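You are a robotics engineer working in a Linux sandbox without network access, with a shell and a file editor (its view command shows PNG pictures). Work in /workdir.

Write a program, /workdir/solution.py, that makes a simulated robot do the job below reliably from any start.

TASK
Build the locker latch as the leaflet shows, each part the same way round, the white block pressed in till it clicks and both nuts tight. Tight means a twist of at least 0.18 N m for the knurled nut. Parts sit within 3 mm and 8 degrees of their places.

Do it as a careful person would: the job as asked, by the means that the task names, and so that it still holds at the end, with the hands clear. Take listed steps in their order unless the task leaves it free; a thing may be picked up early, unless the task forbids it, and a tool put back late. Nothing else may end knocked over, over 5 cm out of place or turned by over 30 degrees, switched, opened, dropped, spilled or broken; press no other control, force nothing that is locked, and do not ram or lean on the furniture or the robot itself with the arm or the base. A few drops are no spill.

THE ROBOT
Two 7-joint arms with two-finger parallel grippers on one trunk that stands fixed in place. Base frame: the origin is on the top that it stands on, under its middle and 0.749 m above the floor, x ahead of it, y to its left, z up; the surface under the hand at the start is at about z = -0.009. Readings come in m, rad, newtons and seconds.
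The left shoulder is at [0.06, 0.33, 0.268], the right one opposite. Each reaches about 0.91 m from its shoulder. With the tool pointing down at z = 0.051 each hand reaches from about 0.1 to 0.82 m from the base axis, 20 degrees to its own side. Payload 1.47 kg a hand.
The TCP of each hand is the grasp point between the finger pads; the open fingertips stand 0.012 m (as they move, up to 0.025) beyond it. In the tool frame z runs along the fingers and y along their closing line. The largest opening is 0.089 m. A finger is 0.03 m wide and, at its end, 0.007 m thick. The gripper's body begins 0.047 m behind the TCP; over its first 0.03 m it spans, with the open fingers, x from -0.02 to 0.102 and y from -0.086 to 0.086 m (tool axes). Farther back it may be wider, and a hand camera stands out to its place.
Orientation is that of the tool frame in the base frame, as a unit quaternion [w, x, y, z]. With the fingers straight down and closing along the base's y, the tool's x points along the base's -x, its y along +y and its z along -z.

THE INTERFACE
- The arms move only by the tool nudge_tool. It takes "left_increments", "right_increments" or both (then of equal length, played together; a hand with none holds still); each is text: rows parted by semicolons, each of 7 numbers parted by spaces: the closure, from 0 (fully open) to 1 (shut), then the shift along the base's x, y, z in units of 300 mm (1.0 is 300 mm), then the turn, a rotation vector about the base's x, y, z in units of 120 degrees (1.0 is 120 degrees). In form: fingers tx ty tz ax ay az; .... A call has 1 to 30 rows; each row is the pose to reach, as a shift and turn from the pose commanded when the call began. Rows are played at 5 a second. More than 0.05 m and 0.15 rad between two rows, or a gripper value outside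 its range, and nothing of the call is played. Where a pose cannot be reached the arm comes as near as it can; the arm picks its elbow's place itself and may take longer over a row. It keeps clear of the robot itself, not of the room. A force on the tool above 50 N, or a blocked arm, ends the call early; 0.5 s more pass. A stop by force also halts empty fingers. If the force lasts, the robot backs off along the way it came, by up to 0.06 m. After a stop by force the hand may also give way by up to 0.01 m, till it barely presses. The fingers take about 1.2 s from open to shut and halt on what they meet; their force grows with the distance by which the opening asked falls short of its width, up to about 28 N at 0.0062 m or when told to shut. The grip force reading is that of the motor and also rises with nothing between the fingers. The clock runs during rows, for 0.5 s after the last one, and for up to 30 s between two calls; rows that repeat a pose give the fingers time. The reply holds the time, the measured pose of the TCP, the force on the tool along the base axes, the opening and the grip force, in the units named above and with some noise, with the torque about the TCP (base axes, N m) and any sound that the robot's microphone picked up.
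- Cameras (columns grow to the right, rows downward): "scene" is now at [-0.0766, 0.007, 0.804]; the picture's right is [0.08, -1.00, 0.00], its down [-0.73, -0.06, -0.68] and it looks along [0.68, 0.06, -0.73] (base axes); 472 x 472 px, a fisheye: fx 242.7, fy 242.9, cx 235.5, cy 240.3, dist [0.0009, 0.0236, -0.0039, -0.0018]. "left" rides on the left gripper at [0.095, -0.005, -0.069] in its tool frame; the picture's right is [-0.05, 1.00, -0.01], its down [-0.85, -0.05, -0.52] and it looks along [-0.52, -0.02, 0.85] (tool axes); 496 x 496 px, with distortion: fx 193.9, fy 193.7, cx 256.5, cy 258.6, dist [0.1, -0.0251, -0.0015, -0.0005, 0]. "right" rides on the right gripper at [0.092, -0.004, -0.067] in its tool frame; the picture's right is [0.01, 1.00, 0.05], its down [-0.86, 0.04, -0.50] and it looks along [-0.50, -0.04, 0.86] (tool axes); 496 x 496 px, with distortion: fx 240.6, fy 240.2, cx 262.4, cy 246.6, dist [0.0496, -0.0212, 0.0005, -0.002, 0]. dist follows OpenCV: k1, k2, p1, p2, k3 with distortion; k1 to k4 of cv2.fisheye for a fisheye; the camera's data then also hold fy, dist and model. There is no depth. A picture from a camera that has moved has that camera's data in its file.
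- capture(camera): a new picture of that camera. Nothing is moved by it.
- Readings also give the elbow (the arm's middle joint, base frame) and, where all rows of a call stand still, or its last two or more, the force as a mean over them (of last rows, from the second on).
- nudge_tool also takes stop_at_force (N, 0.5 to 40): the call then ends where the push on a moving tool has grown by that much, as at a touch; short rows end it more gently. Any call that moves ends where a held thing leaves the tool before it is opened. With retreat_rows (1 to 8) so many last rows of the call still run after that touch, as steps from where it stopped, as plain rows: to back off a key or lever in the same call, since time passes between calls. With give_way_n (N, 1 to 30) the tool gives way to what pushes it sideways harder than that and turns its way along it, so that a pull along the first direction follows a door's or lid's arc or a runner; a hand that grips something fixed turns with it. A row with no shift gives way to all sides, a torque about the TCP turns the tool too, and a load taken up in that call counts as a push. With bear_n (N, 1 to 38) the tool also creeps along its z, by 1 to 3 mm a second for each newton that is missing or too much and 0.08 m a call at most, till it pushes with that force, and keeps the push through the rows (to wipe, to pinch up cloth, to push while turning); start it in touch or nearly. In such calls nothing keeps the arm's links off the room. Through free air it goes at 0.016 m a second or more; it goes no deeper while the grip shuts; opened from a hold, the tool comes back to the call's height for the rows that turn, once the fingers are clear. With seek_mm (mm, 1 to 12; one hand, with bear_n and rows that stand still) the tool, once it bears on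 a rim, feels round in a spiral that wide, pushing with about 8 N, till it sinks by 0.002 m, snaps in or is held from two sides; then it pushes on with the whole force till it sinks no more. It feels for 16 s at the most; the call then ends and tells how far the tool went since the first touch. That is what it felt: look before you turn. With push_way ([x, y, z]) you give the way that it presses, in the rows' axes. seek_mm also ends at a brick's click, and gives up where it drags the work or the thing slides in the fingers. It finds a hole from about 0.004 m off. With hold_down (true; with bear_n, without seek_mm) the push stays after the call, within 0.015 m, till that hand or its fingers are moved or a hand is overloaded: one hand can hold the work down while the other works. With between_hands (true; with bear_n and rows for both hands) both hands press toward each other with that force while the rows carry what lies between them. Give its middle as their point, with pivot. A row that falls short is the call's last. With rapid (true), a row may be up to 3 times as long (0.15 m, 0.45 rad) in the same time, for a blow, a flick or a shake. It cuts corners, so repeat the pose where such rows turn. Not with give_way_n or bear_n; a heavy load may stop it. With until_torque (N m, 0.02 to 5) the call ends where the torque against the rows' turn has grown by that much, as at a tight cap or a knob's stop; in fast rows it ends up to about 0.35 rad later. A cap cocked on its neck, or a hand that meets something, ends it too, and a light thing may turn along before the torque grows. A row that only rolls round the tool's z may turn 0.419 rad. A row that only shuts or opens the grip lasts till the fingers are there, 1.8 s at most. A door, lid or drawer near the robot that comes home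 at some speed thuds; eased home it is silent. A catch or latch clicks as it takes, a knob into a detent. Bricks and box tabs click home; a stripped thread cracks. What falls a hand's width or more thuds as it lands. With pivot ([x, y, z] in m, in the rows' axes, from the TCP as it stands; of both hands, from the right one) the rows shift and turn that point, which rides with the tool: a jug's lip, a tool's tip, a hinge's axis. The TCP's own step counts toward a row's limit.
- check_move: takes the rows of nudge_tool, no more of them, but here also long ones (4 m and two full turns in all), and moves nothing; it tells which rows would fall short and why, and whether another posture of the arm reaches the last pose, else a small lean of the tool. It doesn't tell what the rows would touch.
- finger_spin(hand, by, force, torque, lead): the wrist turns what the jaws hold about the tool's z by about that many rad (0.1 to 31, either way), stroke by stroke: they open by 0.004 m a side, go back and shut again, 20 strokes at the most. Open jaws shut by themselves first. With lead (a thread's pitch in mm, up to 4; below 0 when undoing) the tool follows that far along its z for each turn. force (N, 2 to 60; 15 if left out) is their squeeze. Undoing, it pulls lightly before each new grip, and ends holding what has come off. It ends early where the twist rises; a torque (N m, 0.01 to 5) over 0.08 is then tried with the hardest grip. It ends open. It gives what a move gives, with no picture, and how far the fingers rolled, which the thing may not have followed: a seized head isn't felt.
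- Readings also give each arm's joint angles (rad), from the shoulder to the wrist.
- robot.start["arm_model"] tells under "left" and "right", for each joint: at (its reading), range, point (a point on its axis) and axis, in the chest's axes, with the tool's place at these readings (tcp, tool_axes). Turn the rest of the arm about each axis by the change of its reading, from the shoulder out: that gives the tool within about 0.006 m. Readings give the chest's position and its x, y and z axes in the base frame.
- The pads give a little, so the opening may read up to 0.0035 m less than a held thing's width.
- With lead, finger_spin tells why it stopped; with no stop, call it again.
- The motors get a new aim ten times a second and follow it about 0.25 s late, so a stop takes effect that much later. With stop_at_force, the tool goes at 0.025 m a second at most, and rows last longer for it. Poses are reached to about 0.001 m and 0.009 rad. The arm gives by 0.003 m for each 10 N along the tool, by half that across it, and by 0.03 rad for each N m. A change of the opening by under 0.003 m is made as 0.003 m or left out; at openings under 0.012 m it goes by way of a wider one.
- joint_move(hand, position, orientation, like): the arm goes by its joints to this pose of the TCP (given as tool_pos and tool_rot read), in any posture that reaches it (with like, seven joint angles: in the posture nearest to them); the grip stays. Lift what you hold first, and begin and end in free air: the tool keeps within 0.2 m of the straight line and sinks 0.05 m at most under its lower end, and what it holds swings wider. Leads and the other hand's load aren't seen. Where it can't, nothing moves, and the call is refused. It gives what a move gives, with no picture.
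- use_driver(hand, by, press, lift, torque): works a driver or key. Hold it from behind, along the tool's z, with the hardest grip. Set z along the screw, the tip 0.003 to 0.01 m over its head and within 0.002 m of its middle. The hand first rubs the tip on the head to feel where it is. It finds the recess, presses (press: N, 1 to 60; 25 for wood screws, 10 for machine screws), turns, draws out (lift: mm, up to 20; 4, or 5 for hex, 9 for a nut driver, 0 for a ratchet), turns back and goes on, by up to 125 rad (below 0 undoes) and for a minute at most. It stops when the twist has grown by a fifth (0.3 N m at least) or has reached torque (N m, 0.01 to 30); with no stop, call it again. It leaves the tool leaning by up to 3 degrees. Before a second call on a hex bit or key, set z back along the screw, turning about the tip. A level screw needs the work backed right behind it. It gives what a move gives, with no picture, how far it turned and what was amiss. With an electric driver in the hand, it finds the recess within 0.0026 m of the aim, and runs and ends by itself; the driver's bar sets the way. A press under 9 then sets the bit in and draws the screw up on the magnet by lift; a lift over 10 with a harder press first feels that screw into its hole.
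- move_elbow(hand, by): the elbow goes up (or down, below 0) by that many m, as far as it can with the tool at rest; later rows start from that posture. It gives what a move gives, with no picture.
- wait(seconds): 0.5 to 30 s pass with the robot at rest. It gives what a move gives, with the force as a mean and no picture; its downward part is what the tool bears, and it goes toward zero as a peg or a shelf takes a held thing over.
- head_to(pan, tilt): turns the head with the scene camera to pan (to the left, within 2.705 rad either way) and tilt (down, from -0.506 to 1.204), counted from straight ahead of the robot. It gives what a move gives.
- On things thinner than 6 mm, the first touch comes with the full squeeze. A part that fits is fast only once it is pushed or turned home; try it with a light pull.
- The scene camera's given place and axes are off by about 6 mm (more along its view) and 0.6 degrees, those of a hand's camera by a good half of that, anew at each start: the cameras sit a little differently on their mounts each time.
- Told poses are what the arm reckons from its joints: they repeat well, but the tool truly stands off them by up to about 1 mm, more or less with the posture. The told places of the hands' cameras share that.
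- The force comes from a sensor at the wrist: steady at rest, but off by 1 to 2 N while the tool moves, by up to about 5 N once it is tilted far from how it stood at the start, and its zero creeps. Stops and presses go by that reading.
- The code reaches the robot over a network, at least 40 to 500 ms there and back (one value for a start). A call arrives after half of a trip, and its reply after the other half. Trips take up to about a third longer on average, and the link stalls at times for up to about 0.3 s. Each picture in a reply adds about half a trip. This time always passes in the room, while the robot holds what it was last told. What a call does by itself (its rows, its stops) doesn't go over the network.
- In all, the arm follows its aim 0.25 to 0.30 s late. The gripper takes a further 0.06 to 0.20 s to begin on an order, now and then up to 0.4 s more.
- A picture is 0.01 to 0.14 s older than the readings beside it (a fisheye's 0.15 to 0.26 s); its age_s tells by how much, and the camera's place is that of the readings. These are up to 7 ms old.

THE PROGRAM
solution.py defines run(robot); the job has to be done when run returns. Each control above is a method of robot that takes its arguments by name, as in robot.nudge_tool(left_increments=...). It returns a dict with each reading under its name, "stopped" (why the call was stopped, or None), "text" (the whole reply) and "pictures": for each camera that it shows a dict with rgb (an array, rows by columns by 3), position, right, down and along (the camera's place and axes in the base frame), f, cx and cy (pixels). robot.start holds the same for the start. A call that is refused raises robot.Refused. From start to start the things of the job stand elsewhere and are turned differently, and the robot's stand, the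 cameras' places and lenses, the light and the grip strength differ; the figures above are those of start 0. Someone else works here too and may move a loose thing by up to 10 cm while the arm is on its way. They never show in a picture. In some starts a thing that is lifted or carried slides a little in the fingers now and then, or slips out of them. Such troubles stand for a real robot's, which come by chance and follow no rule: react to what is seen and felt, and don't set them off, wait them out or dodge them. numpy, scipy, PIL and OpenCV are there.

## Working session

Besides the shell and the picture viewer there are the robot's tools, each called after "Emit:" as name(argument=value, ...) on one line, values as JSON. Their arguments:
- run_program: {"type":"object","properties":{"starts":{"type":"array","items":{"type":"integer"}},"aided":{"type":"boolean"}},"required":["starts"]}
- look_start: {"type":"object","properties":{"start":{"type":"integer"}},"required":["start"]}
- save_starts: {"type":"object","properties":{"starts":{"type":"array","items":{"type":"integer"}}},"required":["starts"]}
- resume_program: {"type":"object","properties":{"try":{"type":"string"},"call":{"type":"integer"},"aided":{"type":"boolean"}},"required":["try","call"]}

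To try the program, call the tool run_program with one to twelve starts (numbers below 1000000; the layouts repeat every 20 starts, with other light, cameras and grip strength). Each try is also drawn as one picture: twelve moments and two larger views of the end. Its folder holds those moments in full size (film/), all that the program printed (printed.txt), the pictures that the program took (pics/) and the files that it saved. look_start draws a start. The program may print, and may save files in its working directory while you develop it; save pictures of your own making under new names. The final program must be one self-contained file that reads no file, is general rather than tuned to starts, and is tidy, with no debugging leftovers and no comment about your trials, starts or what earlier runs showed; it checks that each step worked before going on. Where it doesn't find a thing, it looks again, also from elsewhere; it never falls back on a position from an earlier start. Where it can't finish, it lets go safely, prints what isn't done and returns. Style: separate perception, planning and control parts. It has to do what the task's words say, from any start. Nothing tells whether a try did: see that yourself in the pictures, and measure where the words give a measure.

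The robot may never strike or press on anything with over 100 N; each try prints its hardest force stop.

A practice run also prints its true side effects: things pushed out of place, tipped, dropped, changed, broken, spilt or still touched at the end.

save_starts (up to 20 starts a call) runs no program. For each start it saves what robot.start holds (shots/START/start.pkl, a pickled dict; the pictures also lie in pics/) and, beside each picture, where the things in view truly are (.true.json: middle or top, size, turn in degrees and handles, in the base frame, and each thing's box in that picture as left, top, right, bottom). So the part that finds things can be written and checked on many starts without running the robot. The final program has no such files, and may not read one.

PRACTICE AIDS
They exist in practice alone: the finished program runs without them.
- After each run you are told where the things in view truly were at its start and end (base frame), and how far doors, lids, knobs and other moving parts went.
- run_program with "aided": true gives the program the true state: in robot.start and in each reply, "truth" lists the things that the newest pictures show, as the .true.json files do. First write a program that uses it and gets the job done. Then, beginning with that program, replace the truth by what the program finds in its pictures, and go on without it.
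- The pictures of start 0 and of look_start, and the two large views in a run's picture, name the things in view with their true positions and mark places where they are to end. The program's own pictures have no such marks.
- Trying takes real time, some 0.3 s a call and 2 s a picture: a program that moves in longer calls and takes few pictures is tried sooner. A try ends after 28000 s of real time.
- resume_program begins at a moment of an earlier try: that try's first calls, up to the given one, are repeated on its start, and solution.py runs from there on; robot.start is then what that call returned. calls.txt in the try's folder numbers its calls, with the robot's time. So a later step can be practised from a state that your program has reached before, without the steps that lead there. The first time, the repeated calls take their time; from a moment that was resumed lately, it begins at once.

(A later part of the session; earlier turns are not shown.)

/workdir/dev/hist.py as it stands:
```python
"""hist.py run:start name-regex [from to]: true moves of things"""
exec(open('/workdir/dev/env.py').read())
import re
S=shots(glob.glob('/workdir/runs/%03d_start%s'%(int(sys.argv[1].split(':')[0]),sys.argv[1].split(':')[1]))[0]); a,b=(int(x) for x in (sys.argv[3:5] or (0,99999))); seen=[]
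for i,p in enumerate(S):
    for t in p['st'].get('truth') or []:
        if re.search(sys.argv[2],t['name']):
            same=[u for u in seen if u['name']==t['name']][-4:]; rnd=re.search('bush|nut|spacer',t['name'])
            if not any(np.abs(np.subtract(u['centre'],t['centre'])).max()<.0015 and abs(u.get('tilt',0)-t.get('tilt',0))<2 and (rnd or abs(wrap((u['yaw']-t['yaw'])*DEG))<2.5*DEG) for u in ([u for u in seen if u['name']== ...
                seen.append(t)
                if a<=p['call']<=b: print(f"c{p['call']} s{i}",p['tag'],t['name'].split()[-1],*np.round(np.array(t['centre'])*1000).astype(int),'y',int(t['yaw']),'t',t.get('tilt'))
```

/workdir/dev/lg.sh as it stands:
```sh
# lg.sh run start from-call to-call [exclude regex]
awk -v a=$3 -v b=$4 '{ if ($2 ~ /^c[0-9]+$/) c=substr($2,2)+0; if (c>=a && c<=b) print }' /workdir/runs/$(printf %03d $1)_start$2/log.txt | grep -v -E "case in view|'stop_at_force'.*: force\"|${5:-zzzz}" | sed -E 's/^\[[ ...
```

```bash
cd /workdir; cat src/f_scene.py
```

```text
# =============================================================================
# Perception: what is known of the bench
# =============================================================================

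SURE = 0.85
LIKELY = 0.5


def under(body, points, margin):
    """Which points lie within a body's outline as seen from above."""
    sides = ConvexHull(body.corners[:, :2]).equations
    return (points[..., :2] @ sides[:, :2].T + sides[:, 2]).max(axis=-1) < margin


def tops(bodies, points):
    """The height of the highest of these bodies at each point."""
    above, depths = points * [1, 1, 0] + UP, np.full((len(bodies), len(points)), np.inf)
    for body, depth in zip(bodies, depths):
        over = under(body, points, 0)
        depth[over] = body.shape.cast(body.pose.local(above[over]), -body.pose.rot[2:])[0]
    return 1 - depths.min(axis=0)


def plainness(kind):
    """Sorts the parts that are easiest to tell first: the cover, then those with strong colours."""
    main = kind.shape.materials[0]
    return not kind.is_cover, main == "steel", -MATERIALS[main][1][0], len(kind.shape.materials)


def likely_places(kind, cells, layers):
    """The places of a plan that have the most of a part's materials."""
    width = kind.shape.radius / (3 * MM) / 3
    heat = sum(np.sqrt(np.maximum(blurred(layer, width) - 1.2 * blurred(layer, 3 * width), 0) + 0.003)
               * {"steel": 0.3, "chrome": 0, "slot": 0, "hole": 2}.get(name, 1)
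               for name, layer in zip(MATERIALS, layers) if name in kind.shape.materials)
    peaks = (heat == ndimage.maximum_filter(heat, int(6 * width))) & (heat > np.median(heat) + 0.06)
    return cells[peaks][np.argsort(-heat[peaks])][:5 if kind.turns < ROUND else 16]


@dataclass(eq=False)
class Part:
    """One part of the kit. Its pose is None while it is held or lost; its seat, while it is loose."""
    kind: Kind
    pose: Pose = None
    seat: int = None
    fastened: bool = False
    last_seen: np.ndarray = None

    @property
    def body(self):
        return Body(self.kind.shape, self.pose)

    @property
    def done(self):
        return self.seat is not None and (self.fastened or not self.kind.fastening)

    @property
    def lifts_away(self):
        return self.seat is None or not (self.fastened or self.kind.on_pin)

    def lose(self):
        self.last_seen, self.pose, self.seat, self.fastened = self.body.middle, None, None, False


class Scene:
    """The board with the case, the things round it and the parts."""

    def __init__(self):
        self.kinds, self.parts, self.colours, self.refuted = [], [], {}, []
        self.table = self.board = self.fittings = self.case = self.leaflet = self.basket = None

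    def locate(self, case_pose):
        """Lays the bench out round a rough pose of the case."""
        self.set_board(USUAL_SCALE, case_pose)
        self.case = Body(USUAL_CASE, case_pose, 0.01)
        self.leaflet = Body(EASEL, self.table.pose @ Pose(pos=(0, 0.2, 0)), 0.03)

    def set_board(self, scale, pose):
        self.board, self.fittings = (Body(shape.scaled(scale), pose) for shape in (BOARD, FITTINGS))
        self.table = Body(TABLE, pose.raised(-self.board.shape.size[2]))

    def furniture(self):
        """The tall things that stand about."""
        wall = self.leaflet and Body(WALL, self.leaflet.pose, 0.02)
        return [body for body in (self.leaflet, wall, self.basket, *ROBOT_STAND) if body]

    def low_things(self):
        fixed = [self.table, self.board, self.fittings, self.case] if self.board else []
        return fixed + [part.body for part in self.parts if part.pose]

    def obstacles(self):
        return self.low_things() + self.furniture()

    @property
    def free_height(self):
        """Above this height there is nothing but furniture."""
        return self.board.pose.pos[2] + 0.06 if self.board else 0.29

    def near(self, place, reach):
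        return [body for body in self.low_things()
                if body is self.table or body.distances(place[None], 2 * reach)[0] < reach]

    def loose(self, kind=None):
        return [part for part in self.parts if part.seat is None and kind in (None, part.kind)]

    def lost(self, kind=None):
        return [part for part in self.loose(kind) if not part.pose]

    def in_seat(self, kind, seat):
        return next((part for part in self.parts if part.kind is kind and part.seat == seat), None)

    def seat_pose(self, kind, seat):
        return self.case.pose @ Pose(pos=kind.seats[seat])

    def measure(self, views, scale, case_pose):
        """Takes over the calibration, and finds the board and the colours of the bench."""
        self.case = Body(CASE.scaled(scale), case_pose)
        self.set_board(scale, fit_pose(views, BOARD.scaled(scale), case_pose, [2 * MM, 2 * MM, 0, 0, 0, 0.01]))
        self.kinds = [kind.scaled(scale) for kind in KIT]
        self.parts = [Part(kind) for kind in self.kinds for _ in kind.seats]
        patches = (self.board.pose(grid(0.35, 0.13, 5 * MM) + [0, 0.033, 0]),
                   self.table.pose(grid(0.2, 0.04, 5 * MM) - [0, 0.16, 0]))
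        for camera in {view.camera for view in views}:
            own = [view for view in views if view.camera == camera]
            self.colours[camera] = [np.median(np.vstack([view.colours_at(patch) for view in own]), axis=0)
                                    for patch in patches]

    def read(self, view):
        """Adds to a view what its colours tell, once those of the bench are known."""
        if view.camera in self.colours:
            view.materials = weigh_materials(view, *self.colours[view.camera], self.board)
        return view

    def find_leaflet(self, views, half, step, margin):
        """Searches near where the leaflet should be; tells whether it is there."""
        pose = search_edges(views, SHEET, self.leaflet.pose, half, np.linspace(-2.4, 2.4, 9) * half[1], step)
        self.leaflet = Body(EASEL, fit_pose(views, SHEET, pose, [step, step, 0, 0, 0, 0.02]), margin)
        note("leaflet", self.leaflet.pose.pos * 1000, pose.yaw / DEG, edge_support(views, SHEET, self.leaflet.pose)[0])  # DEV
        return edge_support(views, SHEET, self.leaflet.pose)[0] > 0.5

    def find_basket(self, views):
        """Looks for a basket beyond either end of the board."""
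        trials = []
        for end, scale in itertools.product((-1, 1), (0.93, 0.98, 1.03, 1.08)):
            shape, pose = BASKET.scaled(scale), self.table.pose @ Pose(pos=(end * 0.51, 0.05, 0))
            facing = [view for view in views if view.sees(view.project(pose(shape.points))).mean() > 0.25]
            if facing:
                pose = likeness(facing, shape, pose, grid(0.05, 0.12, 6 * MM).reshape(-1, 3) @ pose.rot.T)[1]
                pose = search_edges(facing, shape, pose, (0.03, 0.02), np.arange(-6, 7, 2) * DEG, 3 * MM)
                trials.append((*settle(facing, shape, pose, [3 * MM, 3 * MM, 2 * MM, 0, 0, 0.02]), scale))
        for score, pose, scale in best_of(trials):
            note("basket", pose.pos * 1000, pose.yaw / DEG, scale, score)  # DEV
            self.basket = Body(FULL_BASKET.scaled(scale), pose, 4 * MM) if score > 0.3 else None

    def open_views(self, views, place, radius, count):
        """The views that show a place best, from different sides."""
        points = place + radius * BALL * [1, 1, 0.3]
        worth = {}
        for view in views:
            shown = view.sees(view.project(points))
            for body in self.furniture() if shown.mean() > 0.6 else ():
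                shown &= ~body.hides(view.pose.pos, points)
            if shown.mean() > 0.6:
                worth[view] = shown.mean() ** 2 * unit(view.pose.pos - place)[2] ** 0.5 / view.pixel_size(place)
        chosen = []
        while worth and len(chosen) < count:
            chosen.append(max(worth, key=worth.get))
            del worth[chosen[-1]]
            for view in worth:
                worth[view] *= min(0.6 + angle_between(view.pose.pos - place, chosen[-1].pose.pos - place), 1)
        return chosen

    def material_map(self, views):
        """A plan of the bench: its cells, and for each layer how much of it they show."""
        cells = self.board.pose(grid(0.54, 0.3, 3 * MM) - [0, 0.04, 0])
        points = cells.reshape(-1, 3)
        floors = self.table, self.board, *(part.body for part in self.parts if part.pose)
        points[:, 2] = tops(floors, points) + 13 * MM
        total, count = np.zeros((len(LAYERS), len(points)), np.float32), np.zeros(len(points), np.float32)
        for view in views:
            pixels = view.project(points)
            column, row = np.clip(pixels + 0.5, 0, min(view.clear.shape) - 1).astype(int).T
            shown = view.sees(pixels)
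            for body in self.furniture():
                shown[shown] = ~body.hides(view.pose.pos, points[shown])
            weight = shown * (0.3 / np.linalg.norm(points - view.pose.pos, axis=1)) ** 3
            total += np.maximum(view.materials[:, row, column], 0) * np.float32(weight / 100)
            count += weight
        return cells, (total / (count + 0.05)).reshape(-1, *cells.shape[:2])

    def find_parts(self, views, least=LIKELY):
        """Looks in these views for all lost parts: on open ground, then in the case and on other parts."""
        (cells, layers), finds = self.material_map(views), []
        for kind in sorted(filter(self.lost, self.kinds), key=plainness):
            taken = np.any([under(body, cells, 6 * MM) for body in self.opaque(self.case)], axis=0)
            for weights, doubt in ((np.where(taken, 0.1, 1), 0), (taken, 0.15)):
                for place in likely_places(kind, cells, layers * weights):
                    refuted = any(other is kind and norm((place - spot)[:2]) < 8 * MM for other, spot in self.refuted)
                    if self.lost(kind) and not refuted:
                        score, pose, _ = self.recognise_at(views, kind, place)
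                        note("   ", kind.name, place * 1000, score, _) if score > 0.45 else None  # DEV
                        finds.append((score - doubt, kind, pose))
                        self.adopt(finds[-1:], SURE)
        self.adopt(finds, least)

    def adopt(self, finds, least):
        """Gives lost parts the best of these finds where no other part lies; but a lever may sit round a bush."""
        for score, kind, pose in best_of(finds, len(finds)):
            if score > least and self.lost(kind):
                body, is_lever = Body(kind.shape, pose), kind.fastening == "press"
                others = [part.body for part in self.parts if part.pose and not (is_lever and part.kind.turns == ROUND)]
                if all(body.gap(other, MM) > -2 * MM and norm(body.middle - other.middle) > 8 * MM for other in others):
                    self.lost(kind)[0].pose = pose

    def recognise_at(self, views, kind, place, count=4):
        """The score, the pose and the lead over other poses of a part of this kind near a place."""
        radius = kind.shape.radius
        neighbours = self.near(np.r_[place[:2], self.board.pose.pos[2] + 0.01], radius + 0.03)
        cells = place + grid(0.8 * radius, 0.8 * radius, 3 * MM)
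        heights = tops(neighbours, cells.reshape(-1, 3)).reshape(cells.shape[:2])
        heights = ndimage.maximum_filter(heights, len(cells) // 3)  # a part bridges narrow gaps
        levels = np.unique(np.quantile(heights, [0.02, 0.3, 0.6, 0.85, 0.97], method="nearest").round(4))
        place = np.r_[place[:2], np.median(heights) + 8 * MM]
        views = self.open_views(views, place, radius, count)
        return recognise(views, kind, place, levels, neighbours) if views else (0, None, 0)

    def refit(self, views, kind, pose, spread, reach=0.0):
        """The score and pose of a part that should be within a level reach of this pose."""
        if reach:
            pose = likeness(views, kind.shape, pose, grid(reach, reach, MM).reshape(-1, 3))[1]
        screens = [body for body in self.near(pose.pos, 0.06) if body is not self.table]
        return settle(views, kind.shape, pose, spread, screens)

    def seated_height(self, views, kind, seat):
        """How far over its seat these views show a part, the right way round; None if they show none."""
        place = self.seat_pose(kind, seat)
        [(score, pose)] = best_of(self.refit(views, kind, place.raised(height), TIPPED)
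                                  for height in np.arange(0, kind.proud + MM, 3 * MM))
        rivals = [self.refit(views, kind, other, LEVEL)[0] for other in look_alikes(kind.shape, pose)
                  if kind.turn_between(pose, other) > 1]
        shift, spin = pose(kind.shape.middle) - place(kind.shape.middle), place.step_to(pose)[3:]
        height = float(np.clip(shift[2], 0, kind.proud))
        note("check", kind.name, score, max(rivals + [0]), edge_support(views, kind.shape, pose)[0], np.r_[shift, spin] * 1000); mark(self, "check", kind, pose, len(views), score)  # DEV
        lean, play = (12 * DEG, 2.9 * MM) if kind.on_pin else (6 * DEG, 2.2 * MM)
        straight = norm(spin[:2]) < lean and (kind.turns == ROUND or abs(spin[2]) < 7 * DEG)
        shown = score > LIKELY or edge_support(views, kind.shape, pose)[0] > 0.65
        right_way = score > max(rivals, default=0) - 0.08
        return height if shown and straight and right_way and norm(shift - UP * height) < play else None

    def presence(self, views, part, if_hidden):
        """How plainly these views show a part where it is taken to be."""
        shape = part.kind.shape
        screens = [body for body in self.opaque(self.case) if body.pose is not part.pose]
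        if edge_support(views, shape, part.pose, screens)[1] < 40:
            return if_hidden
        pose = fit_pose(views, shape, part.pose, [MM, MM, 0.5 * MM, 0, 0, 0.05], screens=screens)
        colours = np.mean([sweep_colours(view, shape, pose, np.zeros((1, 3)), screens) for view in views])
        note("   presence", part.kind.name, edge_support(views, shape, pose, screens)[0] + colours) if edge_support(views, shape, pose, screens)[0] + colours < 0.5 else None  # DEV
        return edge_support(views, shape, pose, screens)[0] + colours

    def opaque(self, *more):
        """The parts, and more bodies, that hide what lies behind them."""
        bodies = [part.body for part in self.parts if part.pose] + list(more)
        return [body for body in bodies if "glass" not in body.shape.materials]

    def sight_case(self, view, extra):
        """The case's pose as this view tells it, with an extra body in the way, and the support for that."""
        shape, believed = self.case.shape, self.case.pose
        screens = [body for body in self.opaque(extra) if body.shape is not shape]
        starts = believed, search_edges([view], shape, believed, (3 * MM, 3 * MM), [0], 0.75 * MM)
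        poses = [fit_pose([view], shape, start, [MM, MM, 0.5 * MM, 0.003, 0.003, 0.01], (4, 3, 2, 1.5), screens)
                 for start in starts]
        [(share, pose)] = best_of((edge_support([view], shape, pose, screens)[0], pose) for pose in poses)
        note("   case", believed.step_to(pose) * 1000, share)  # DEV
        return pose if share > 0.3 else believed, share

    def anchor(self, views, extra):
        """Shifts views so that they show the case just where it is taken to be."""
        sightings = [self.sight_case(view, extra) for view in views]
        if any(share < 0.6 for _, share in sightings) and self.follow_case(views):
            sightings = [self.sight_case(view, extra) for view in views]
        for view, (pose, _) in zip(views, sightings):
            view.told = self.case.pose @ pose.inv() @ view.told

    def follow_case(self, views):
        """Tells whether the case has been pushed away; if so, the board with all that is on it goes along."""
        shape, believed = self.case.shape, self.case.pose
        found = search_edges(views, shape, believed, (0.06, 0.06), np.arange(-10, 11) * DEG, 2 * MM)
        stay, pose = (fit_pose(views, shape, start, [0.01, 0.01, 0, 0, 0, 0.1], (6, 6, 4, 4, 3, 2, 1.5))
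                      for start in (believed, found))
        [(share, pose)] = best_of((edge_support(views, shape, fit, self.opaque())[0], fit) for fit in (stay, pose))
        if share < 0.4 or np.abs(pose(shape.corners) - self.case.corners).max() < 3 * MM:
            return False
        motion = pose @ believed.inv()
        note("CASE MOVED", believed.step_to(pose) * 1000)  # DEV
        riders = [part for part in self.parts if part.pose and under(self.board, part.body.middle, 0)]
        for thing in (self.board, self.fittings, self.case, *riders):
            thing.pose = motion @ thing.pose
        return True
```

```bash
cd /workdir; cat src/j_look.py src/l_job.py
```

```text
# =============================================================================
# Control: looking about
# =============================================================================

# Headings against the arm's own direction, distances, and tilts in the order of preference.
CALIBRATION_VIEWS = ((-140, 0.19, (8, 0, -10)), (-85, 0.17, (30, 15, 0)), (-30, 0.22, (-15, 0, 15)),
                     (25, 0.16, (15, 0)), (85, 0.19, (30, 15, 0)), (140, 0.24, (0, 10, -10)))
CLOSE_VIEWS = ((32, 22), (32, -22), (3, 0), (-20, 0), (-8, 25), (-8, -25))
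FAR = 0.27
NEAR = 0.15


class Lookout:
    """Carries the cameras about to keep the scene up to date."""

    def __init__(self, rig):
        self.rig, self.scene = rig, rig.scene

    def view_of(self, place, distance, angles, arms, seen=(), wish=None, tilts=(8, 25, -10, 42)):
        """A list with one view of a place, by the arm that has it easiest; empty if that fails."""
        options = []
        for arm in arms:
            near = (heading_of(arm.tool), 0.15) if wish is None else (wish, 1.5)
            cost, tool = viewpoint(arm.space, self.scene.furniture(), place, distance, angles, seen, *near, tilts)
            options.append((cost + 0.7 * (arm is not self.rig.arm), arm, tool))
        _, arm, tool = cheapest(options)[0]
        if tool is None:
            return []
        try:
            self.rig.use(arm.hand).travel(tool)
        except Setback as setback:
            note("no view", setback)  # DEV
            return []
        return [arm.look()]

    def nearest_arm(self, place):
        return min(self.rig.arms, key=lambda arm: norm(place - arm.linkage.shoulder))

    def arms_for(self, place):
        within = [arm for arm in self.rig.arms if norm((place - arm.linkage.shoulder)[:2]) < 0.72]
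        return within or [self.nearest_arm(place)]

    def far_views(self, arm, places):
        """Views from high up of those of the places that are nearest to this arm."""
        views, places = [], [place for place in places if self.nearest_arm(place) is arm]
        tag("survey")  # DEV
        while places:
            place = places.pop(int(np.argmin([norm(place - arm.tool.pos) for place in places])))
            views += self.view_of(place, FAR, [(8, 0)], [arm])
        return views

    def close_views(self, place, distance, count=3, seen=()):
        """The views seen so far with so many more, all from different sides."""
        views, arms = list(seen), self.arms_for(place)
        tag("close")  # DEV
        for _ in range(count):
            views += (self.view_of(place, distance, CLOSE_VIEWS, arms, views)
                      or self.view_of(place, 1.4 * distance, CLOSE_VIEWS, arms, views))
        return views

    def stations(self, offset=(0, 0, 0)):
        """Places all over the board and the table in front of it."""
        return self.scene.board.pose(grid(0.36, 0.15, 0.17).reshape(-1, 3) * [1, 0.85, 1] + [0, -0.03, 0] + offset)

    def find_bench(self):
        """Finds the case, and the leaflet behind it, with the head's camera."""
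        for arm in sorted(self.rig.arms, key=lambda arm: norm(arm.tool.pos - arm.rest.pos)):
            arm.park()
        for pan, tilt in ((0.0, 1.1), (0.3, 0.9), (-0.3, 0.9), (0.0, 0.8)):
            self.rig.call("head_to", pan=pan, tilt=tilt)
            self.rig.call("wait", seconds=0.5)
            tag("head")  # DEV
            overview = self.rig.look("scene")
            self.scene.locate(spot_case(overview))
            if self.scene.find_leaflet([overview], (0.2, 0.06), 6 * MM, 0.03):
                return
        raise Setback("the latch's case isn't to be seen")

    def calibration_views(self, arm):
        middle, views = self.scene.case.pose.pos, []
        for swing, distance, tilts in CALIBRATION_VIEWS:
            wish = bearing(middle - arm.linkage.shoulder) + arm.side * swing * DEG
            tag("calib")  # DEV
            views += self.view_of(middle, distance, [(28 - tilts[0], 0)], [arm], wish=wish, tilts=tilts)
        return views

    def survey(self):
        """Calibrates the cameras on the case, and finds all that is on the bench."""
        self.find_bench()
        for arm in self.rig.in_turn():
            arm.choose_rest()
            arm.park()
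        tag("head")  # DEV
        scene, overview, views, hand_views = self.scene, self.rig.look("scene"), [], []
        for arm in self.rig.in_turn():
            own = self.calibration_views(arm) + self.far_views(arm, self.stations())
            tag("hand")  # DEV
            views += own
            hand_views.append((arm.look().blended(own), arm.tool))
        facing = [view for view in views if norm(view.pose.pos - scene.case.pose.pos) < 0.34
                  and view.sees(view.project(scene.case.corners)).mean() > 0.5]
        scale, case_pose, agreeing = calibrate(facing, hand_views, scene.case.pose)
        if any(sum(view.camera == hand for view in agreeing) < 2 for hand in HANDS):
            raise Setback("the cameras can't be calibrated")
        for view in views:
            view.recalibrated()
        scene.measure([overview] + views, scale, case_pose)
        scene.find_leaflet(views, (0.02, 0.02), 4 * MM, 6 * MM)
        scene.find_basket([scene.read(view) for view in [overview] + views])
        scene.find_parts(views)

    def search(self, place, misses, least):
        """Looks for lost parts: first round a place, then by turns all over the bench and in the case."""
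        if misses == 0 and place is not None:
            views = self.close_views(place, 0.24)
        elif misses == 0 or misses % 2:
            stations = self.stations(0.05 * flat(1.2 * misses))
            views = [view for arm in self.rig.in_turn() for view in self.far_views(arm, stations)]
        else:
            halves = self.scene.case.pose([(-0.045, 0, 0.02), (0.045, 0, 0.02)])
            views = [view for half in halves for view in self.close_views(half, 0.24 - 0.01 * misses)]
        self.scene.find_parts(views, least)

    def inspect(self, part, least=LIKELY + 0.1):
        """Measures from close by how a part lies. If it doesn't show with the least score, it is lost."""
        kind, believed, views = part.kind, part.pose, []
        for _ in range(2):
            part.pose = believed
            views = self.close_views(part.body.middle, NEAR + 0.5 * kind.shape.radius, 3, views)
            if not views:
                return
            part.lose()
            score, pose, lead = self.scene.recognise_at(views, kind, part.last_seen, len(views))
            note("inspect", kind.name, part.last_seen * 1000, score, lead); mark(self.scene, "inspect", kind, pose, len(views), score, lead)  # DEV
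            if score < LIKELY - 0.1 or (score > SURE and lead > 0.08):
                break
        if score > least:
            part.pose = pose
        else:
            self.scene.refuted.append((kind, part.last_seen))

    def case_views(self, body, count, seen=()):
        """Like close_views, of a body in the case, with each view anchored on the case."""
        views = self.close_views(body.middle, NEAR + 0.5 * body.shape.radius, count, seen)
        self.scene.anchor(views[len(seen):], body)
        return views

    def seated_height(self, part, seat):
        """Looks how far over this seat a part sits; None if it doesn't sit right there."""
        kind, believed, part.pose = part.kind, part.pose, None
        body, views, height = Body(kind.shape, self.scene.seat_pose(kind, seat)), [], None
        for count in (2, 3):
            if height is None:
                views = self.case_views(body, count, views)
                height = self.scene.seated_height(views, kind, seat) if views else None
        part.pose = believed if height is None else self.scene.seat_pose(kind, seat).raised(height)
        if kind.lies_inside:
            self.review(views)
        return height

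    def review(self, views, thorough=False):
        """Makes sure that the parts that are built in are still there; those that aren't are lost.

        A thorough review also goes to see the parts that the views don't show.
        """
        for part in self.scene.parts:
            if part.done and part.kind.fastening != "snap":
                presence = self.scene.presence(views, part, 0 if thorough else 1)
                if presence < 0.3 and self.scene.presence(self.case_views(part.body, 3), part, 1) < 0.15:
                    note("GONE", part.kind.name)  # DEV
                    part.lose()


# =============================================================================
# Control: the job
# =============================================================================

MOST_ATTEMPTS = 10
# The play of the open fingers round a part: the usual one, and that for tight spots.
PLAYS = 11 * MM, 5 * MM


class NoGrip(Setback):
    """The fingers have no room round a part."""


class Failure(Exception):
    """The job can't be finished."""


class Job:
    """Builds the parts in, one by one in the leaflet's order. A step is a kind of part and one of its seats."""

    def __init__(self, robot):
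        self.scene = Scene()
        self.rig = Rig(robot, self.scene)
        self.lookout, self.fitter = Lookout(self.rig), Fitter(self.rig)
        self.tried = []

    def undone(self):
        done = [(part.kind, part.seat) for part in self.scene.parts if part.done]
        steps = [(kind, seat) for kind in self.scene.kinds or KIT for seat in range(len(kind.seats))]
        return [step for step in steps if step not in done]

    def planner(self, part, play=PLAYS[0]):
        arms, earlier = self.rig.arms, [transfer for kind, transfer in self.tried if kind is part.kind]
        return Planner(self.scene, part, {arm.hand: arm.space for arm in arms},
                       {arm.hand: arm.tool for arm in arms}, self.rig.arm.hand, earlier, play)

    def plan(self, part, seat):
        """The transfer of a part into a seat, or to open ground if that is much easier; and whether it is direct."""
        best = np.inf, None, False
        for direct, play in itertools.product((True, False) if seat is not None else (False,), PLAYS):
            planner = self.planner(part, play)
            surcharge = 1.5 * (play != PLAYS[0]) + (0 if direct else 2.5 + 10 * planner.was_moved)
            if surcharge + 3 < best[0] and (transfer := planner.to_seat(seat) if direct else planner.to_free_spot()):
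                best = cheapest([best, (transfer.cost + surcharge, transfer, direct)])[0]
        _, transfer, direct = best
        if not transfer:
            raise NoGrip("no grip fits")
        note("transfer", part.kind.name, "seat" if direct else "free", transfer.hand, transfer.cost, transfer.opening * 1000, transfer.width * 1000, transfer.hold.pos * 1000, (transfer.pick @ transfer.hold).rot[2], (transfer.place @ transfer.hold).rot[2])  # DEV
        self.tried.append((part.kind, transfer))
        return transfer, direct

    def take_hold(self, part, seat):
        """Grips a part by the first plan that the arm can follow; gives that plan."""
        for _ in range(4):
            transfer, direct = self.plan(part, seat)
            if self.fitter.reach_for(transfer):
                self.fitter.grip(part, transfer)
                return transfer, direct
            note("   out of reach")  # DEV
        raise Setback("no hand gets to it")

    def move(self, part, seat=None):
        """Moves a part once: into a seat if that can be done, or else to open ground."""
        transfer, direct = self.take_hold(part, seat)
        planner = self.planner(part)
        self.fitter.lift(part)
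        try:
            if direct:
                self.fitter.insert(part, transfer.place.raised(-part.kind.drop))
            else:
                self.fitter.set_down(part, [transfer.place, transfer.pick])
        except Slip:
            part.last_seen = np.r_[self.rig.arm.carried.pos[:2], part.last_seen[2]]
            raise
        except Setback:
            self.fitter.set_down(part, [*planner.aside(transfer.place), transfer.pick])
            raise
        if direct and part.kind.fastening == "thread":
            self.fitter.tighten(part, transfer.place)
        self.fitter.let_go()

    def move_or_uncover(self, part, seat=None):
        """Moves a part; or, if it is hemmed in, the nearest one that simply lifts away."""
        try:
            self.move(part, seat)
        except NoGrip:
            gaps = [(other.body.gap(part.body, 0.03), other) for other in self.scene.parts
                    if other.pose and other is not part and other.lifts_away]
            if not gaps or cheapest(gaps)[0][0] > 0.025:
                raise
            self.move(cheapest(gaps)[0][1])

    def check(self, part, seat):
        """Sees whether a part that was last seen near a seat sits in it; gives its height there, or None."""
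        kind, height = part.kind, None
        body = Body(kind.shape, self.scene.seat_pose(kind, seat))
        if norm(((part.body.middle if part.pose else part.last_seen) - body.middle)[:2]) < 0.02:
            height = self.lookout.seated_height(part, seat)
        part.seat = seat if height is not None or part.fastened else None
        if height is not None and kind.fastening == "press":
            part.fastened = height < FLUSH
        return height

    def find(self, kind, seat):
        """A part of this kind that has just been seen from close by, loose or in this seat."""
        place, misses = self.scene.seat_pose(kind, seat).pos, itertools.count()
        for part in self.scene.lost(kind):
            if part.last_seen is not None and self.check(part, seat) is not None:
                return part
        for least in np.array([0.1, 0.1, 0.1, 0.05, 0, -0.05, -0.05]) + LIKELY:
            if least == LIKELY:
                self.scene.refuted.clear()
            for part in self.scene.lost(kind)[:1]:
                self.lookout.search(part.last_seen, next(misses), least - 0.1)
            known = [part for part in self.scene.loose(kind) if part.pose]
            for part in sorted(known, key=lambda part: norm(part.pose.pos - place)):
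                self.check(part, seat)
                if part.seat is None:
                    self.lookout.inspect(part, least)
                if part.pose:
                    return part
        raise Failure(f"no {kind.name} is to be found")

    def stray(self, kind):
        """A loose part of another kind that lies in the case, or None."""
        for part in self.scene.loose():
            if part.kind is not kind and part.pose and under(self.scene.case, part.body.middle, 0):
                self.lookout.inspect(part)
                if part.pose:
                    return part
        return None

    def build_in(self, kind, seat):
        if stray := self.stray(kind):
            self.move_or_uncover(stray)
        elif (part := self.find(kind, seat)).seat is None:
            self.move_or_uncover(part, seat)
            self.check(part, seat)

    def fasten(self, part):
        """Presses or screws home a part that stands proud of its seat."""
        kind, seat, part.seat = part.kind, part.seat, None
        if kind.fastening == "thread":
            self.take_hold(part, seat)
            self.fitter.tighten(part, self.scene.seat_pose(kind, seat))
        else:
            self.fitter.press_home(part, *self.planner(part).press(seat))
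        self.fitter.let_go()
        height = self.check(part, seat)
        if height is not None and kind.fastening != "thread":
            part.fastened |= height < min(kind.proud / 2, 2.2 * MM)

    def advance(self, kind, seat):
        """Makes one attempt at a step."""
        if part := self.scene.in_seat(kind, seat):
            self.fasten(part)
            return
        if kind.is_cover and not any(moved is kind for moved, _ in self.tried):
            self.lookout.review(self.lookout.case_views(self.scene.case, 3), thorough=True)
        if self.undone()[0] == (kind, seat):
            self.build_in(kind, seat)

    def recover(self):
        """After a setback, gets the hand clear and looks whether the case has stayed in its place."""
        with suppress(Setback):
            self.fitter.let_go()
        self.lookout.case_views(self.scene.case, 2)

    def build(self):
        self.lookout.survey()
        attempts = Counter()
        while steps := self.undone():
            attempts[steps[0]] += 1
            if attempts[steps[0]] > MOST_ATTEMPTS:
                raise Failure(f"the {steps[0][0].name} couldn't be built in")
            try:
                self.advance(*steps[0])
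            except (Setback, Slip) as setback:
                note("SETBACK", steps[0][0].name, setback)  # DEV
                print(f"Trying the {steps[0][0].name} again: {setback}.")
                self.recover()


def run(robot):
    job = Job(robot)
    try:
        job.build()
        print("The latch is built.")
    except (Setback, Failure) as reason:
        print(f"Stopped: {reason}. Not done: {', '.join(kind.name for kind, _ in job.undone())}.")
    except Exception: note(_tb.format_exc()); print("CRASH")  # DEV
    with suppress(Setback):
        job.rig.arm.park()
```

```bash
cd /workdir; cat src/k_skills.py
```

```text
# =============================================================================
# Control: handling parts
# =============================================================================

# How far a part may be off along and about the tool's axes: just after closing, and after a carry.
GRIPPED = np.array([1.5 * MM, 0.7 * MM, 0.3 * MM, 0.01, 0.02, 0.02])
SLID = np.array([0.5 * MM, 0.5 * MM, 3 * MM, 0.01, 0.1, 0.02])
NUDGED = np.array([MM, MM, 0.1 * MM, 0, 0, 0.03])
TOUCH, PUSH, FIRM, HARDEST = 5, 10, 26, 39
TWIST = 0.25
FLUSH = 1.3 * MM


class Fitter:
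    """Takes, places, presses and tightens parts with the working arm."""

    def __init__(self, rig):
        self.rig, self.scene = rig, rig.scene
        self.width = WIDEST

    @property
    def arm(self):
        return self.rig.arm

    def tool_for(self, place, height=0.0):
        """The tool pose that holds the load this high over a place."""
        return place.raised(height) @ self.arm.load.pose.inv()

    def sight_load(self, spread):
        """Measures how the load sits in the fingers; gives the view."""
        arm, view = self.arm, self.arm.look()
        pose = fit_pose([view], arm.load.shape, arm.carried, spread, (6, 4, 2.5, 1.5), axes=arm.tool.rot)
        note("   load", arm.load.pose.step_to(arm.tool.inv() @ pose) * 1000, *edge_support([view], arm.load.shape, pose), arm.opening * 1000); mark(self.scene, "load", arm.load, pose, 1)  # DEV
        arm.load = Body(arm.load.shape, arm.tool.inv() @ pose)
        return view

    def reach_for(self, transfer):
        """Brings the open fingers over a part; tells whether they can go on to it from there."""
        arm, tool = self.rig.use(transfer.hand), transfer.pick @ transfer.hold
        arm.shape_hand(transfer.opening)
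        with suppress(NoWay):
            arm.travel(backed_off(tool), [tool, *transfer.way])
            return arm.can_reach(track(arm.tool, tool, step=0.01))
        return False

    def grip(self, part, transfer):
        """Sets the fingers on the part under them and closes them."""
        arm, kind, hold, self.width = self.arm, part.kind, transfer.hold, transfer.width
        tag("hover")  # DEV
        view, part.pose = arm.look(), None
        score, pose = self.scene.refit([view], kind, transfer.pick, NUDGED, 3 * MM)
        note("   hover", score, transfer.pick.step_to(pose) * 1000); mark(self.scene, "hover", kind, pose, 1, score)  # DEV
        part.pose, tool = pose, pose @ hold
        if score < LIKELY - 0.1:
            raise Setback("it isn't where it was")
        if not arm.feel(backed_off(tool, 4 * MM), TOUCH, 3 * MM):
            arm.feel(tool, TOUCH)
        note("   at grip", tool.step_to(arm.tool) * 1000, arm.force)  # DEV
        if norm(arm.tool.pos - tool.pos) > 3 * MM:
            raise Setback("the fingers met something")
        arm.set_opening(0)
        note("   closed", arm.opening * 1000, self.width * 1000, arm.force)  # DEV
        if not -4 * MM < arm.opening - self.width < 2 * MM:
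            raise Setback("the fingers didn't close on it as they should")
        arm.load = Body(kind.shape, hold.inv().shifted(arm.tool.local(tool.pos) * [1, 0, 1]))

    def lift(self, part):
        """Lifts the part between the fingers."""
        arm, start = self.arm, self.arm.tool
        part.lose()
        tag("gripped")  # DEV
        self.sight_load(GRIPPED)
        if arm.feel(backed_off(start), 2 * PUSH, 5 * MM):
            arm.glide(start, 5 * MM)
            part.pose = arm.carried
            raise Setback("it doesn't come free")

    def let_go(self):
        """Opens the fingers a little, draws them back and opens them wide."""
        arm = self.arm
        arm.load = None
        arm.ease()
        if arm.closure == 1:
            arm.set_opening(max(self.width, arm.opening) + RELEASE_PLAY)
        hover = backed_off(arm.tool) if arm.space.dip(arm.tool) > 0 else arm.tool
        clear = hover.raised(np.clip(arm.space.dip(hover), 0, 2 * HOVER))
        arm.play(track(arm.tool, hover, step=8 * MM) + track(hover, clear, step=0.02))
        if replace(arm.space, opening=WIDEST).room(arm.tool) > 0:
            arm.set_opening(WIDEST)

    def set_down(self, part, places):
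        """Puts the load at the first of these places that the arm gets to, or else straight down."""
        arm = self.arm
        for place in places:
            with suppress(Setback):
                arm.travel(self.tool_for(place, HOVER), [self.tool_for(place)])
                break
        corners = Body(arm.load.shape, arm.carried).corners
        ground = arm.tool.raised((tops([self.scene.table, self.scene.board], corners) - corners[:, 2]).max())
        if arm.tool.pos[2] < ground.pos[2] + 6 * MM or not arm.feel(ground.raised(6 * MM), TOUCH, 4 * MM):
            arm.feel(ground.raised(-6 * MM), TOUCH - 1, MM)
        note("   set down", ground.step_to(arm.tool) * 1000, arm.force)  # DEV
        part.pose = arm.carried

    def insert(self, part, place):
        """Lowers the load into its pocket or onto its pin."""
        arm, kind, seat, clicks = self.arm, part.kind, self.scene.case.pose.inv() @ place, self.rig.clicks
        arm.travel(self.tool_for(place, kind.entry + 12 * MM), [self.tool_for(place, kind.drop)])
        for _ in range(3):
            tag("above")  # DEV
            view = self.sight_load(SLID)
            place = self.scene.sight_case(view, Body(arm.load.shape, arm.carried))[0] @ seat
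            if self.lower_into(kind, place):
                part.pose, part.fastened = arm.carried, kind.fastening == "snap" and self.rig.clicks > clicks
                return
            tag("blocked"); arm.look()  # DEV
            arm.ease()
            arm.glide(self.tool_for(place, kind.entry + 10 * MM), 5 * MM)
        raise Setback("it doesn't go in")

    def lower_into(self, kind, place):
        """Goes straight down to a seat, feeling round for it if need be; tells whether the load found it."""
        arm = self.arm

        def height():
            return arm.carried.pos[2] - place.pos[2]

        stages = (kind.entry + 2 * MM, 2 * MM), (kind.entry - 3 * MM, MM), (2 * MM, 2 * MM), (-2 * MM, MM)
        for goal, step in ((max(goal, kind.drop or goal), step) for goal, step in stages):
            if goal < height() - MM and arm.feel(self.tool_for(place, goal), TOUCH, step):
                break
        note("   lower", place.step_to(arm.carried) * 1000, arm.force)  # DEV
        if height() > (kind.drop or kind.proud) + 1.2 * MM:
            arm.seek(PUSH)
            note("   sought", place.step_to(arm.carried) * 1000, arm.force)  # DEV
        return height() < max(kind.proud + 2.5 * MM, kind.entry - 5 * MM)

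    def press_home(self, part, hand, opening, tool):
        """Presses a part home with the fingertips; one that sticks is rocked and pressed again."""
        arm, clicks = self.rig.use(hand), self.rig.clicks

        def clicked():
            return self.rig.clicks > clicks

        def home():
            return clicked() if part.kind.fastening == "snap" else arm.tool.pos[2] - tool.pos[2] < FLUSH

        arm.shape_hand(opening)
        arm.travel(tool.raised(part.kind.proud + 0.012), [tool])
        arm.feel(tool.raised(-4 * MM), TOUCH)
        note("   touch", tool.step_to(arm.tool) * 1000, arm.force)  # DEV
        for _ in range(3):
            arm.bear(FIRM, 30, clicked)
            if not home():
                arm.rock(arm.tool([0, 0, finger_reach(opening)]), 2 * DEG)
            arm.bear(HARDEST, 30, clicked)
            note("   pressed", tool.step_to(arm.tool) * 1000, arm.force, arm.preload * 1000)  # DEV
            part.fastened, enough = clicked(), home()
            arm.ease()
            if enough:
                break
        arm.glide(arm.tool.raised(MM))
        arm.set_opening(opening + 6 * MM)
        arm.glide(tool.raised(part.kind.proud + 0.012), 8 * MM)

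    def tighten(self, part, place):
        """Screws the nut between the fingers down to its place and tight."""
        arm = self.arm
        arm.ease()
        for _ in range(6):
            reply = self.rig.call("finger_spin", hand=arm.hand, by=25.0, force=15.0, torque=TWIST, lead=1.0)
            if reply["stopped"]:
                break
        arm.lag, arm.closure = np.zeros(6), 1 - arm.opening / WIDEST
        down = arm.carried(part.kind.shape.middle)[2] - place(part.kind.shape.middle)[2] < 3 * MM
        note("   spun", (arm.carried(part.kind.shape.middle) - place(part.kind.shape.middle)) * 1000, arm.opening * 1000)  # DEV
        part.fastened = "torque asked for" in str(reply["stopped"]) and down and arm.opening > self.width
```

```bash
cd /workdir; export OMP_NUM_THREADS=1 OPENBLAS_NUM_THREADS=1; W=190 bash dev/lg.sh 27 425 840 1130 | head -120; python3 dev/hist.py 27:425 nut
```

```text
c848 s166 case [0.62 -0.64 -0.17 0.69 0.88 0.04] 0.7786
c848 s166 case [1.1 -1. -0.33 -0.42 0.36 0.14] 0.7622
c848 s166 check latch cover 0.9934 0.5289 0.7136 [-0. -1.59 1.92 -10.73 -20.34 3.19]
c896 s181 knurled nut [106.5 -200.82 8.01] 1.004 0.6475
c896 s181 swing right False [1.6 -1.15 -0.16 2.61 -0.05 1.77 -2.39] [0.95 -0.28 0. 2.75 -0.1 0.79 2.68]
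c899 s181 > joint_move {'hand': 'right', 'position': array([0.23, -0.04, 0.18])} {}
c909 s184 inspect knurled nut [231.37 -175.69 13.74] 1.137 0.8654
c909 s184 transfer knurled nut seat left 0.8311 35.42 24.42 [-0. 0. 26.02] [0. 0. -1.] [-0. 0. -1.]
c918 s185 hover 0.8157 [-0.05 -0.23 -0. -0. -0. 2.38]
c920 s185 at grip [0.38 0.1 0.65 -1.71 0.57 -1.45] [-0.1 -0.2 -0. ]
c921 s185 closed 24.3 24.42 [0.1 -0.4 0.1]
c922 s186 load [-0.22 -0.27 0.06 2.39 3.39 0.04] 0.6678 171.5 24.3
c926 s187 load [-0.02 -0.01 0.17 1.04 1.44 -0.36] 0.6034 170.8 24.3
c926 s187 case [0.42 -0.97 0.06 -1.41 -2.82 5.62] 0.5807
c929 s187 lower [0.37 0.15 5.64 -2.21 4.22 -2.45] [-0.3 0. 0.5]
c930 s187 > finger_spin {'hand': 'left', 'by': 25.0, 'force': 15.0, 'torque': 0.25, 'lead': 1.0} {'fingers rolled': 18.326, 'strokes': 7}
c931 s187 > finger_spin {'hand': 'left', 'by': 25.0, 'force': 15.0, 'torque': 0.25, 'lead': 1.0} {'fingers rolled': 15.708, 'strokes': 6}
c932 s187 > finger_spin {'hand': 'left', 'by': 25.0, 'force': 15.0, 'torque': 0.25, 'lead': 1.0} {'stopped': 'the twist at the wrist rose to the torque asked for', 'fingers rolled': 3.595, '
c932 s187 spun [0.42 0.06 -1.92] 36.9
c940 s189 case [-0.2 -0.47 -0.07 -1.25 -1.99 3.37] 0.7301
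c940 s189 case [0.76 -0.16 0.31 -0.1 -1.28 0.61] 0.7659
c940 s189 check knurled nut 0.9562 0 0.7581 [0.11 0.16 -0.47 15.87 -8.35 -7.7 ]
c951 s192 inspect knurled nut [112.15 -200.05 6.04] 0.7627 0.3202
c954 s192 swing right False [0.6 -1.24 -0.87 2.05 -0.9 1.98 -0.66] [2.21 -0.28 -0.5 2.81 2.59 -0.61 1.75]
c957 s192 > joint_move {'hand': 'right', 'position': array([0.31, -0.12, 0.18])} {}
c960 s193 swing right False [2.18 -0.28 -0.49 2.8 2.61 -0.61 1.72] [0.16 -0.17 0.5 2.79 -2.7 -0.53 1.23]
c963 s193 > joint_move {'hand': 'right', 'position': array([0.31, -0.12, 0.32])} {}
c966 s194 swing right False [0.16 -0.17 0.5 2.79 -2.7 -0.53 1.24] [1.02 -0.58 0. 3. 0.04 0.86 -2.93]
c969 s194 > joint_move {'hand': 'right', 'position': array([0.23, -0.62, 0.18])} {}
c973 s195 inspect knurled nut [112.15 -200.05 6.04] 1.043 1.043
c973 s195 transfer knurled nut free right 2.157 35.42 24.42 [18.98 0. -11.96] [0.62 -0.16 -0.77] [-0.26 0. -0.97]
c978 s196 hover 1.326 [-0.06 0.23 -0. 0. 0. -4.32]
c980 s196 at grip [0.19 0.25 -0.14 -2.3 0.16 -3.24] [0. 0. -0.4]
c981 s196 closed 24.3 24.42 [0. 0.1 -0.2]
c982 s197 load [-0.25 0.15 0. 0.6 1.67 6.34] 0.7187 180 24.3
c987 s197 set down [-0.4 0.3 1.15 0. 0. 0. ] [0.1 0. 0.7]
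c999 s200 inspect knurled nut [442.46 104.68 19.84] 0.4271 0
c1008 s203 inspect knurled nut [442.46 104.68 19.84] 0.3608 0
c1017 s206 knurled nut [151.85 358.67 8.01] 0.7175 0.7175
c1017 s206 swing right False [1.77 0.64 -0.98 1.6 0.41 1.18 1.42] [-1.13 -0.4 0. 2.15 -0. 1.4 -1.57]
c1020 s206 > joint_move {'hand': 'right', 'position': array([0.39, -0.05, 0.18])} {}
c1031 s209 inspect knurled nut [142.72 366.17 7.41] 0.1802 0
c1037 s211 swing left False [1.51 -1.04 -1.15 2.38 -0.78 1.47 -1.72] [0.12 0.16 0. 1.94 0.1 1.16 -2.46]
c1040 s211 > joint_move {'hand': 'left', 'position': array([0.49, 0.33, 0.18])} {}
c1063 s218 swing right False [-1.09 -0.4 -0.04 2.15 -0.01 1.4 -1.57] [0.73 -0.76 0. 2.76 -0.1 1.25 2.42]
c1066 s218 > joint_move {'hand': 'right', 'position': array([0.31, -0.54, 0.18])} {}
c1080 s222 swing right False [2.11 -1.76 -0.75 2.83 -0.68 1.95 -1.29] [0.04 -0.24 0. 2.38 0.09 1.12 -2.53]
c1083 s222 > joint_move {'hand': 'right', 'position': array([0.37, -0.22, 0.18])} {}
c1107 s230 knurled nut [433.4 101.34 19.37] 0.5994 0.5994
c1116 s233 inspect knurled nut [441.7 102.05 18.56] 0.5674 0.3647
c1126 s236 inspect knurled nut [441.7 102.05 18.56] 0.5305 0.3818
c8 s0 head nut 113 -199 7 y -13 t 48
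c31 s7 calib nut 231 -176 14 y -2 t 0
c628 s127 close nut 112 -199 7 y -14 t 46
c718 s137 close nut 112 -200 6 y -15 t 40
c922 s185 gripped nut 112 -200 6 y -15 t 38
c926 s186 above nut 367 175 65 y 0 t 0
c937 s187 close nut 112 -201 5 y -19 t 36
c937 s187 close nut 368 175 43 y -4 t 0
c993 s197 close nut 442 102 19 y -89 t 90
```

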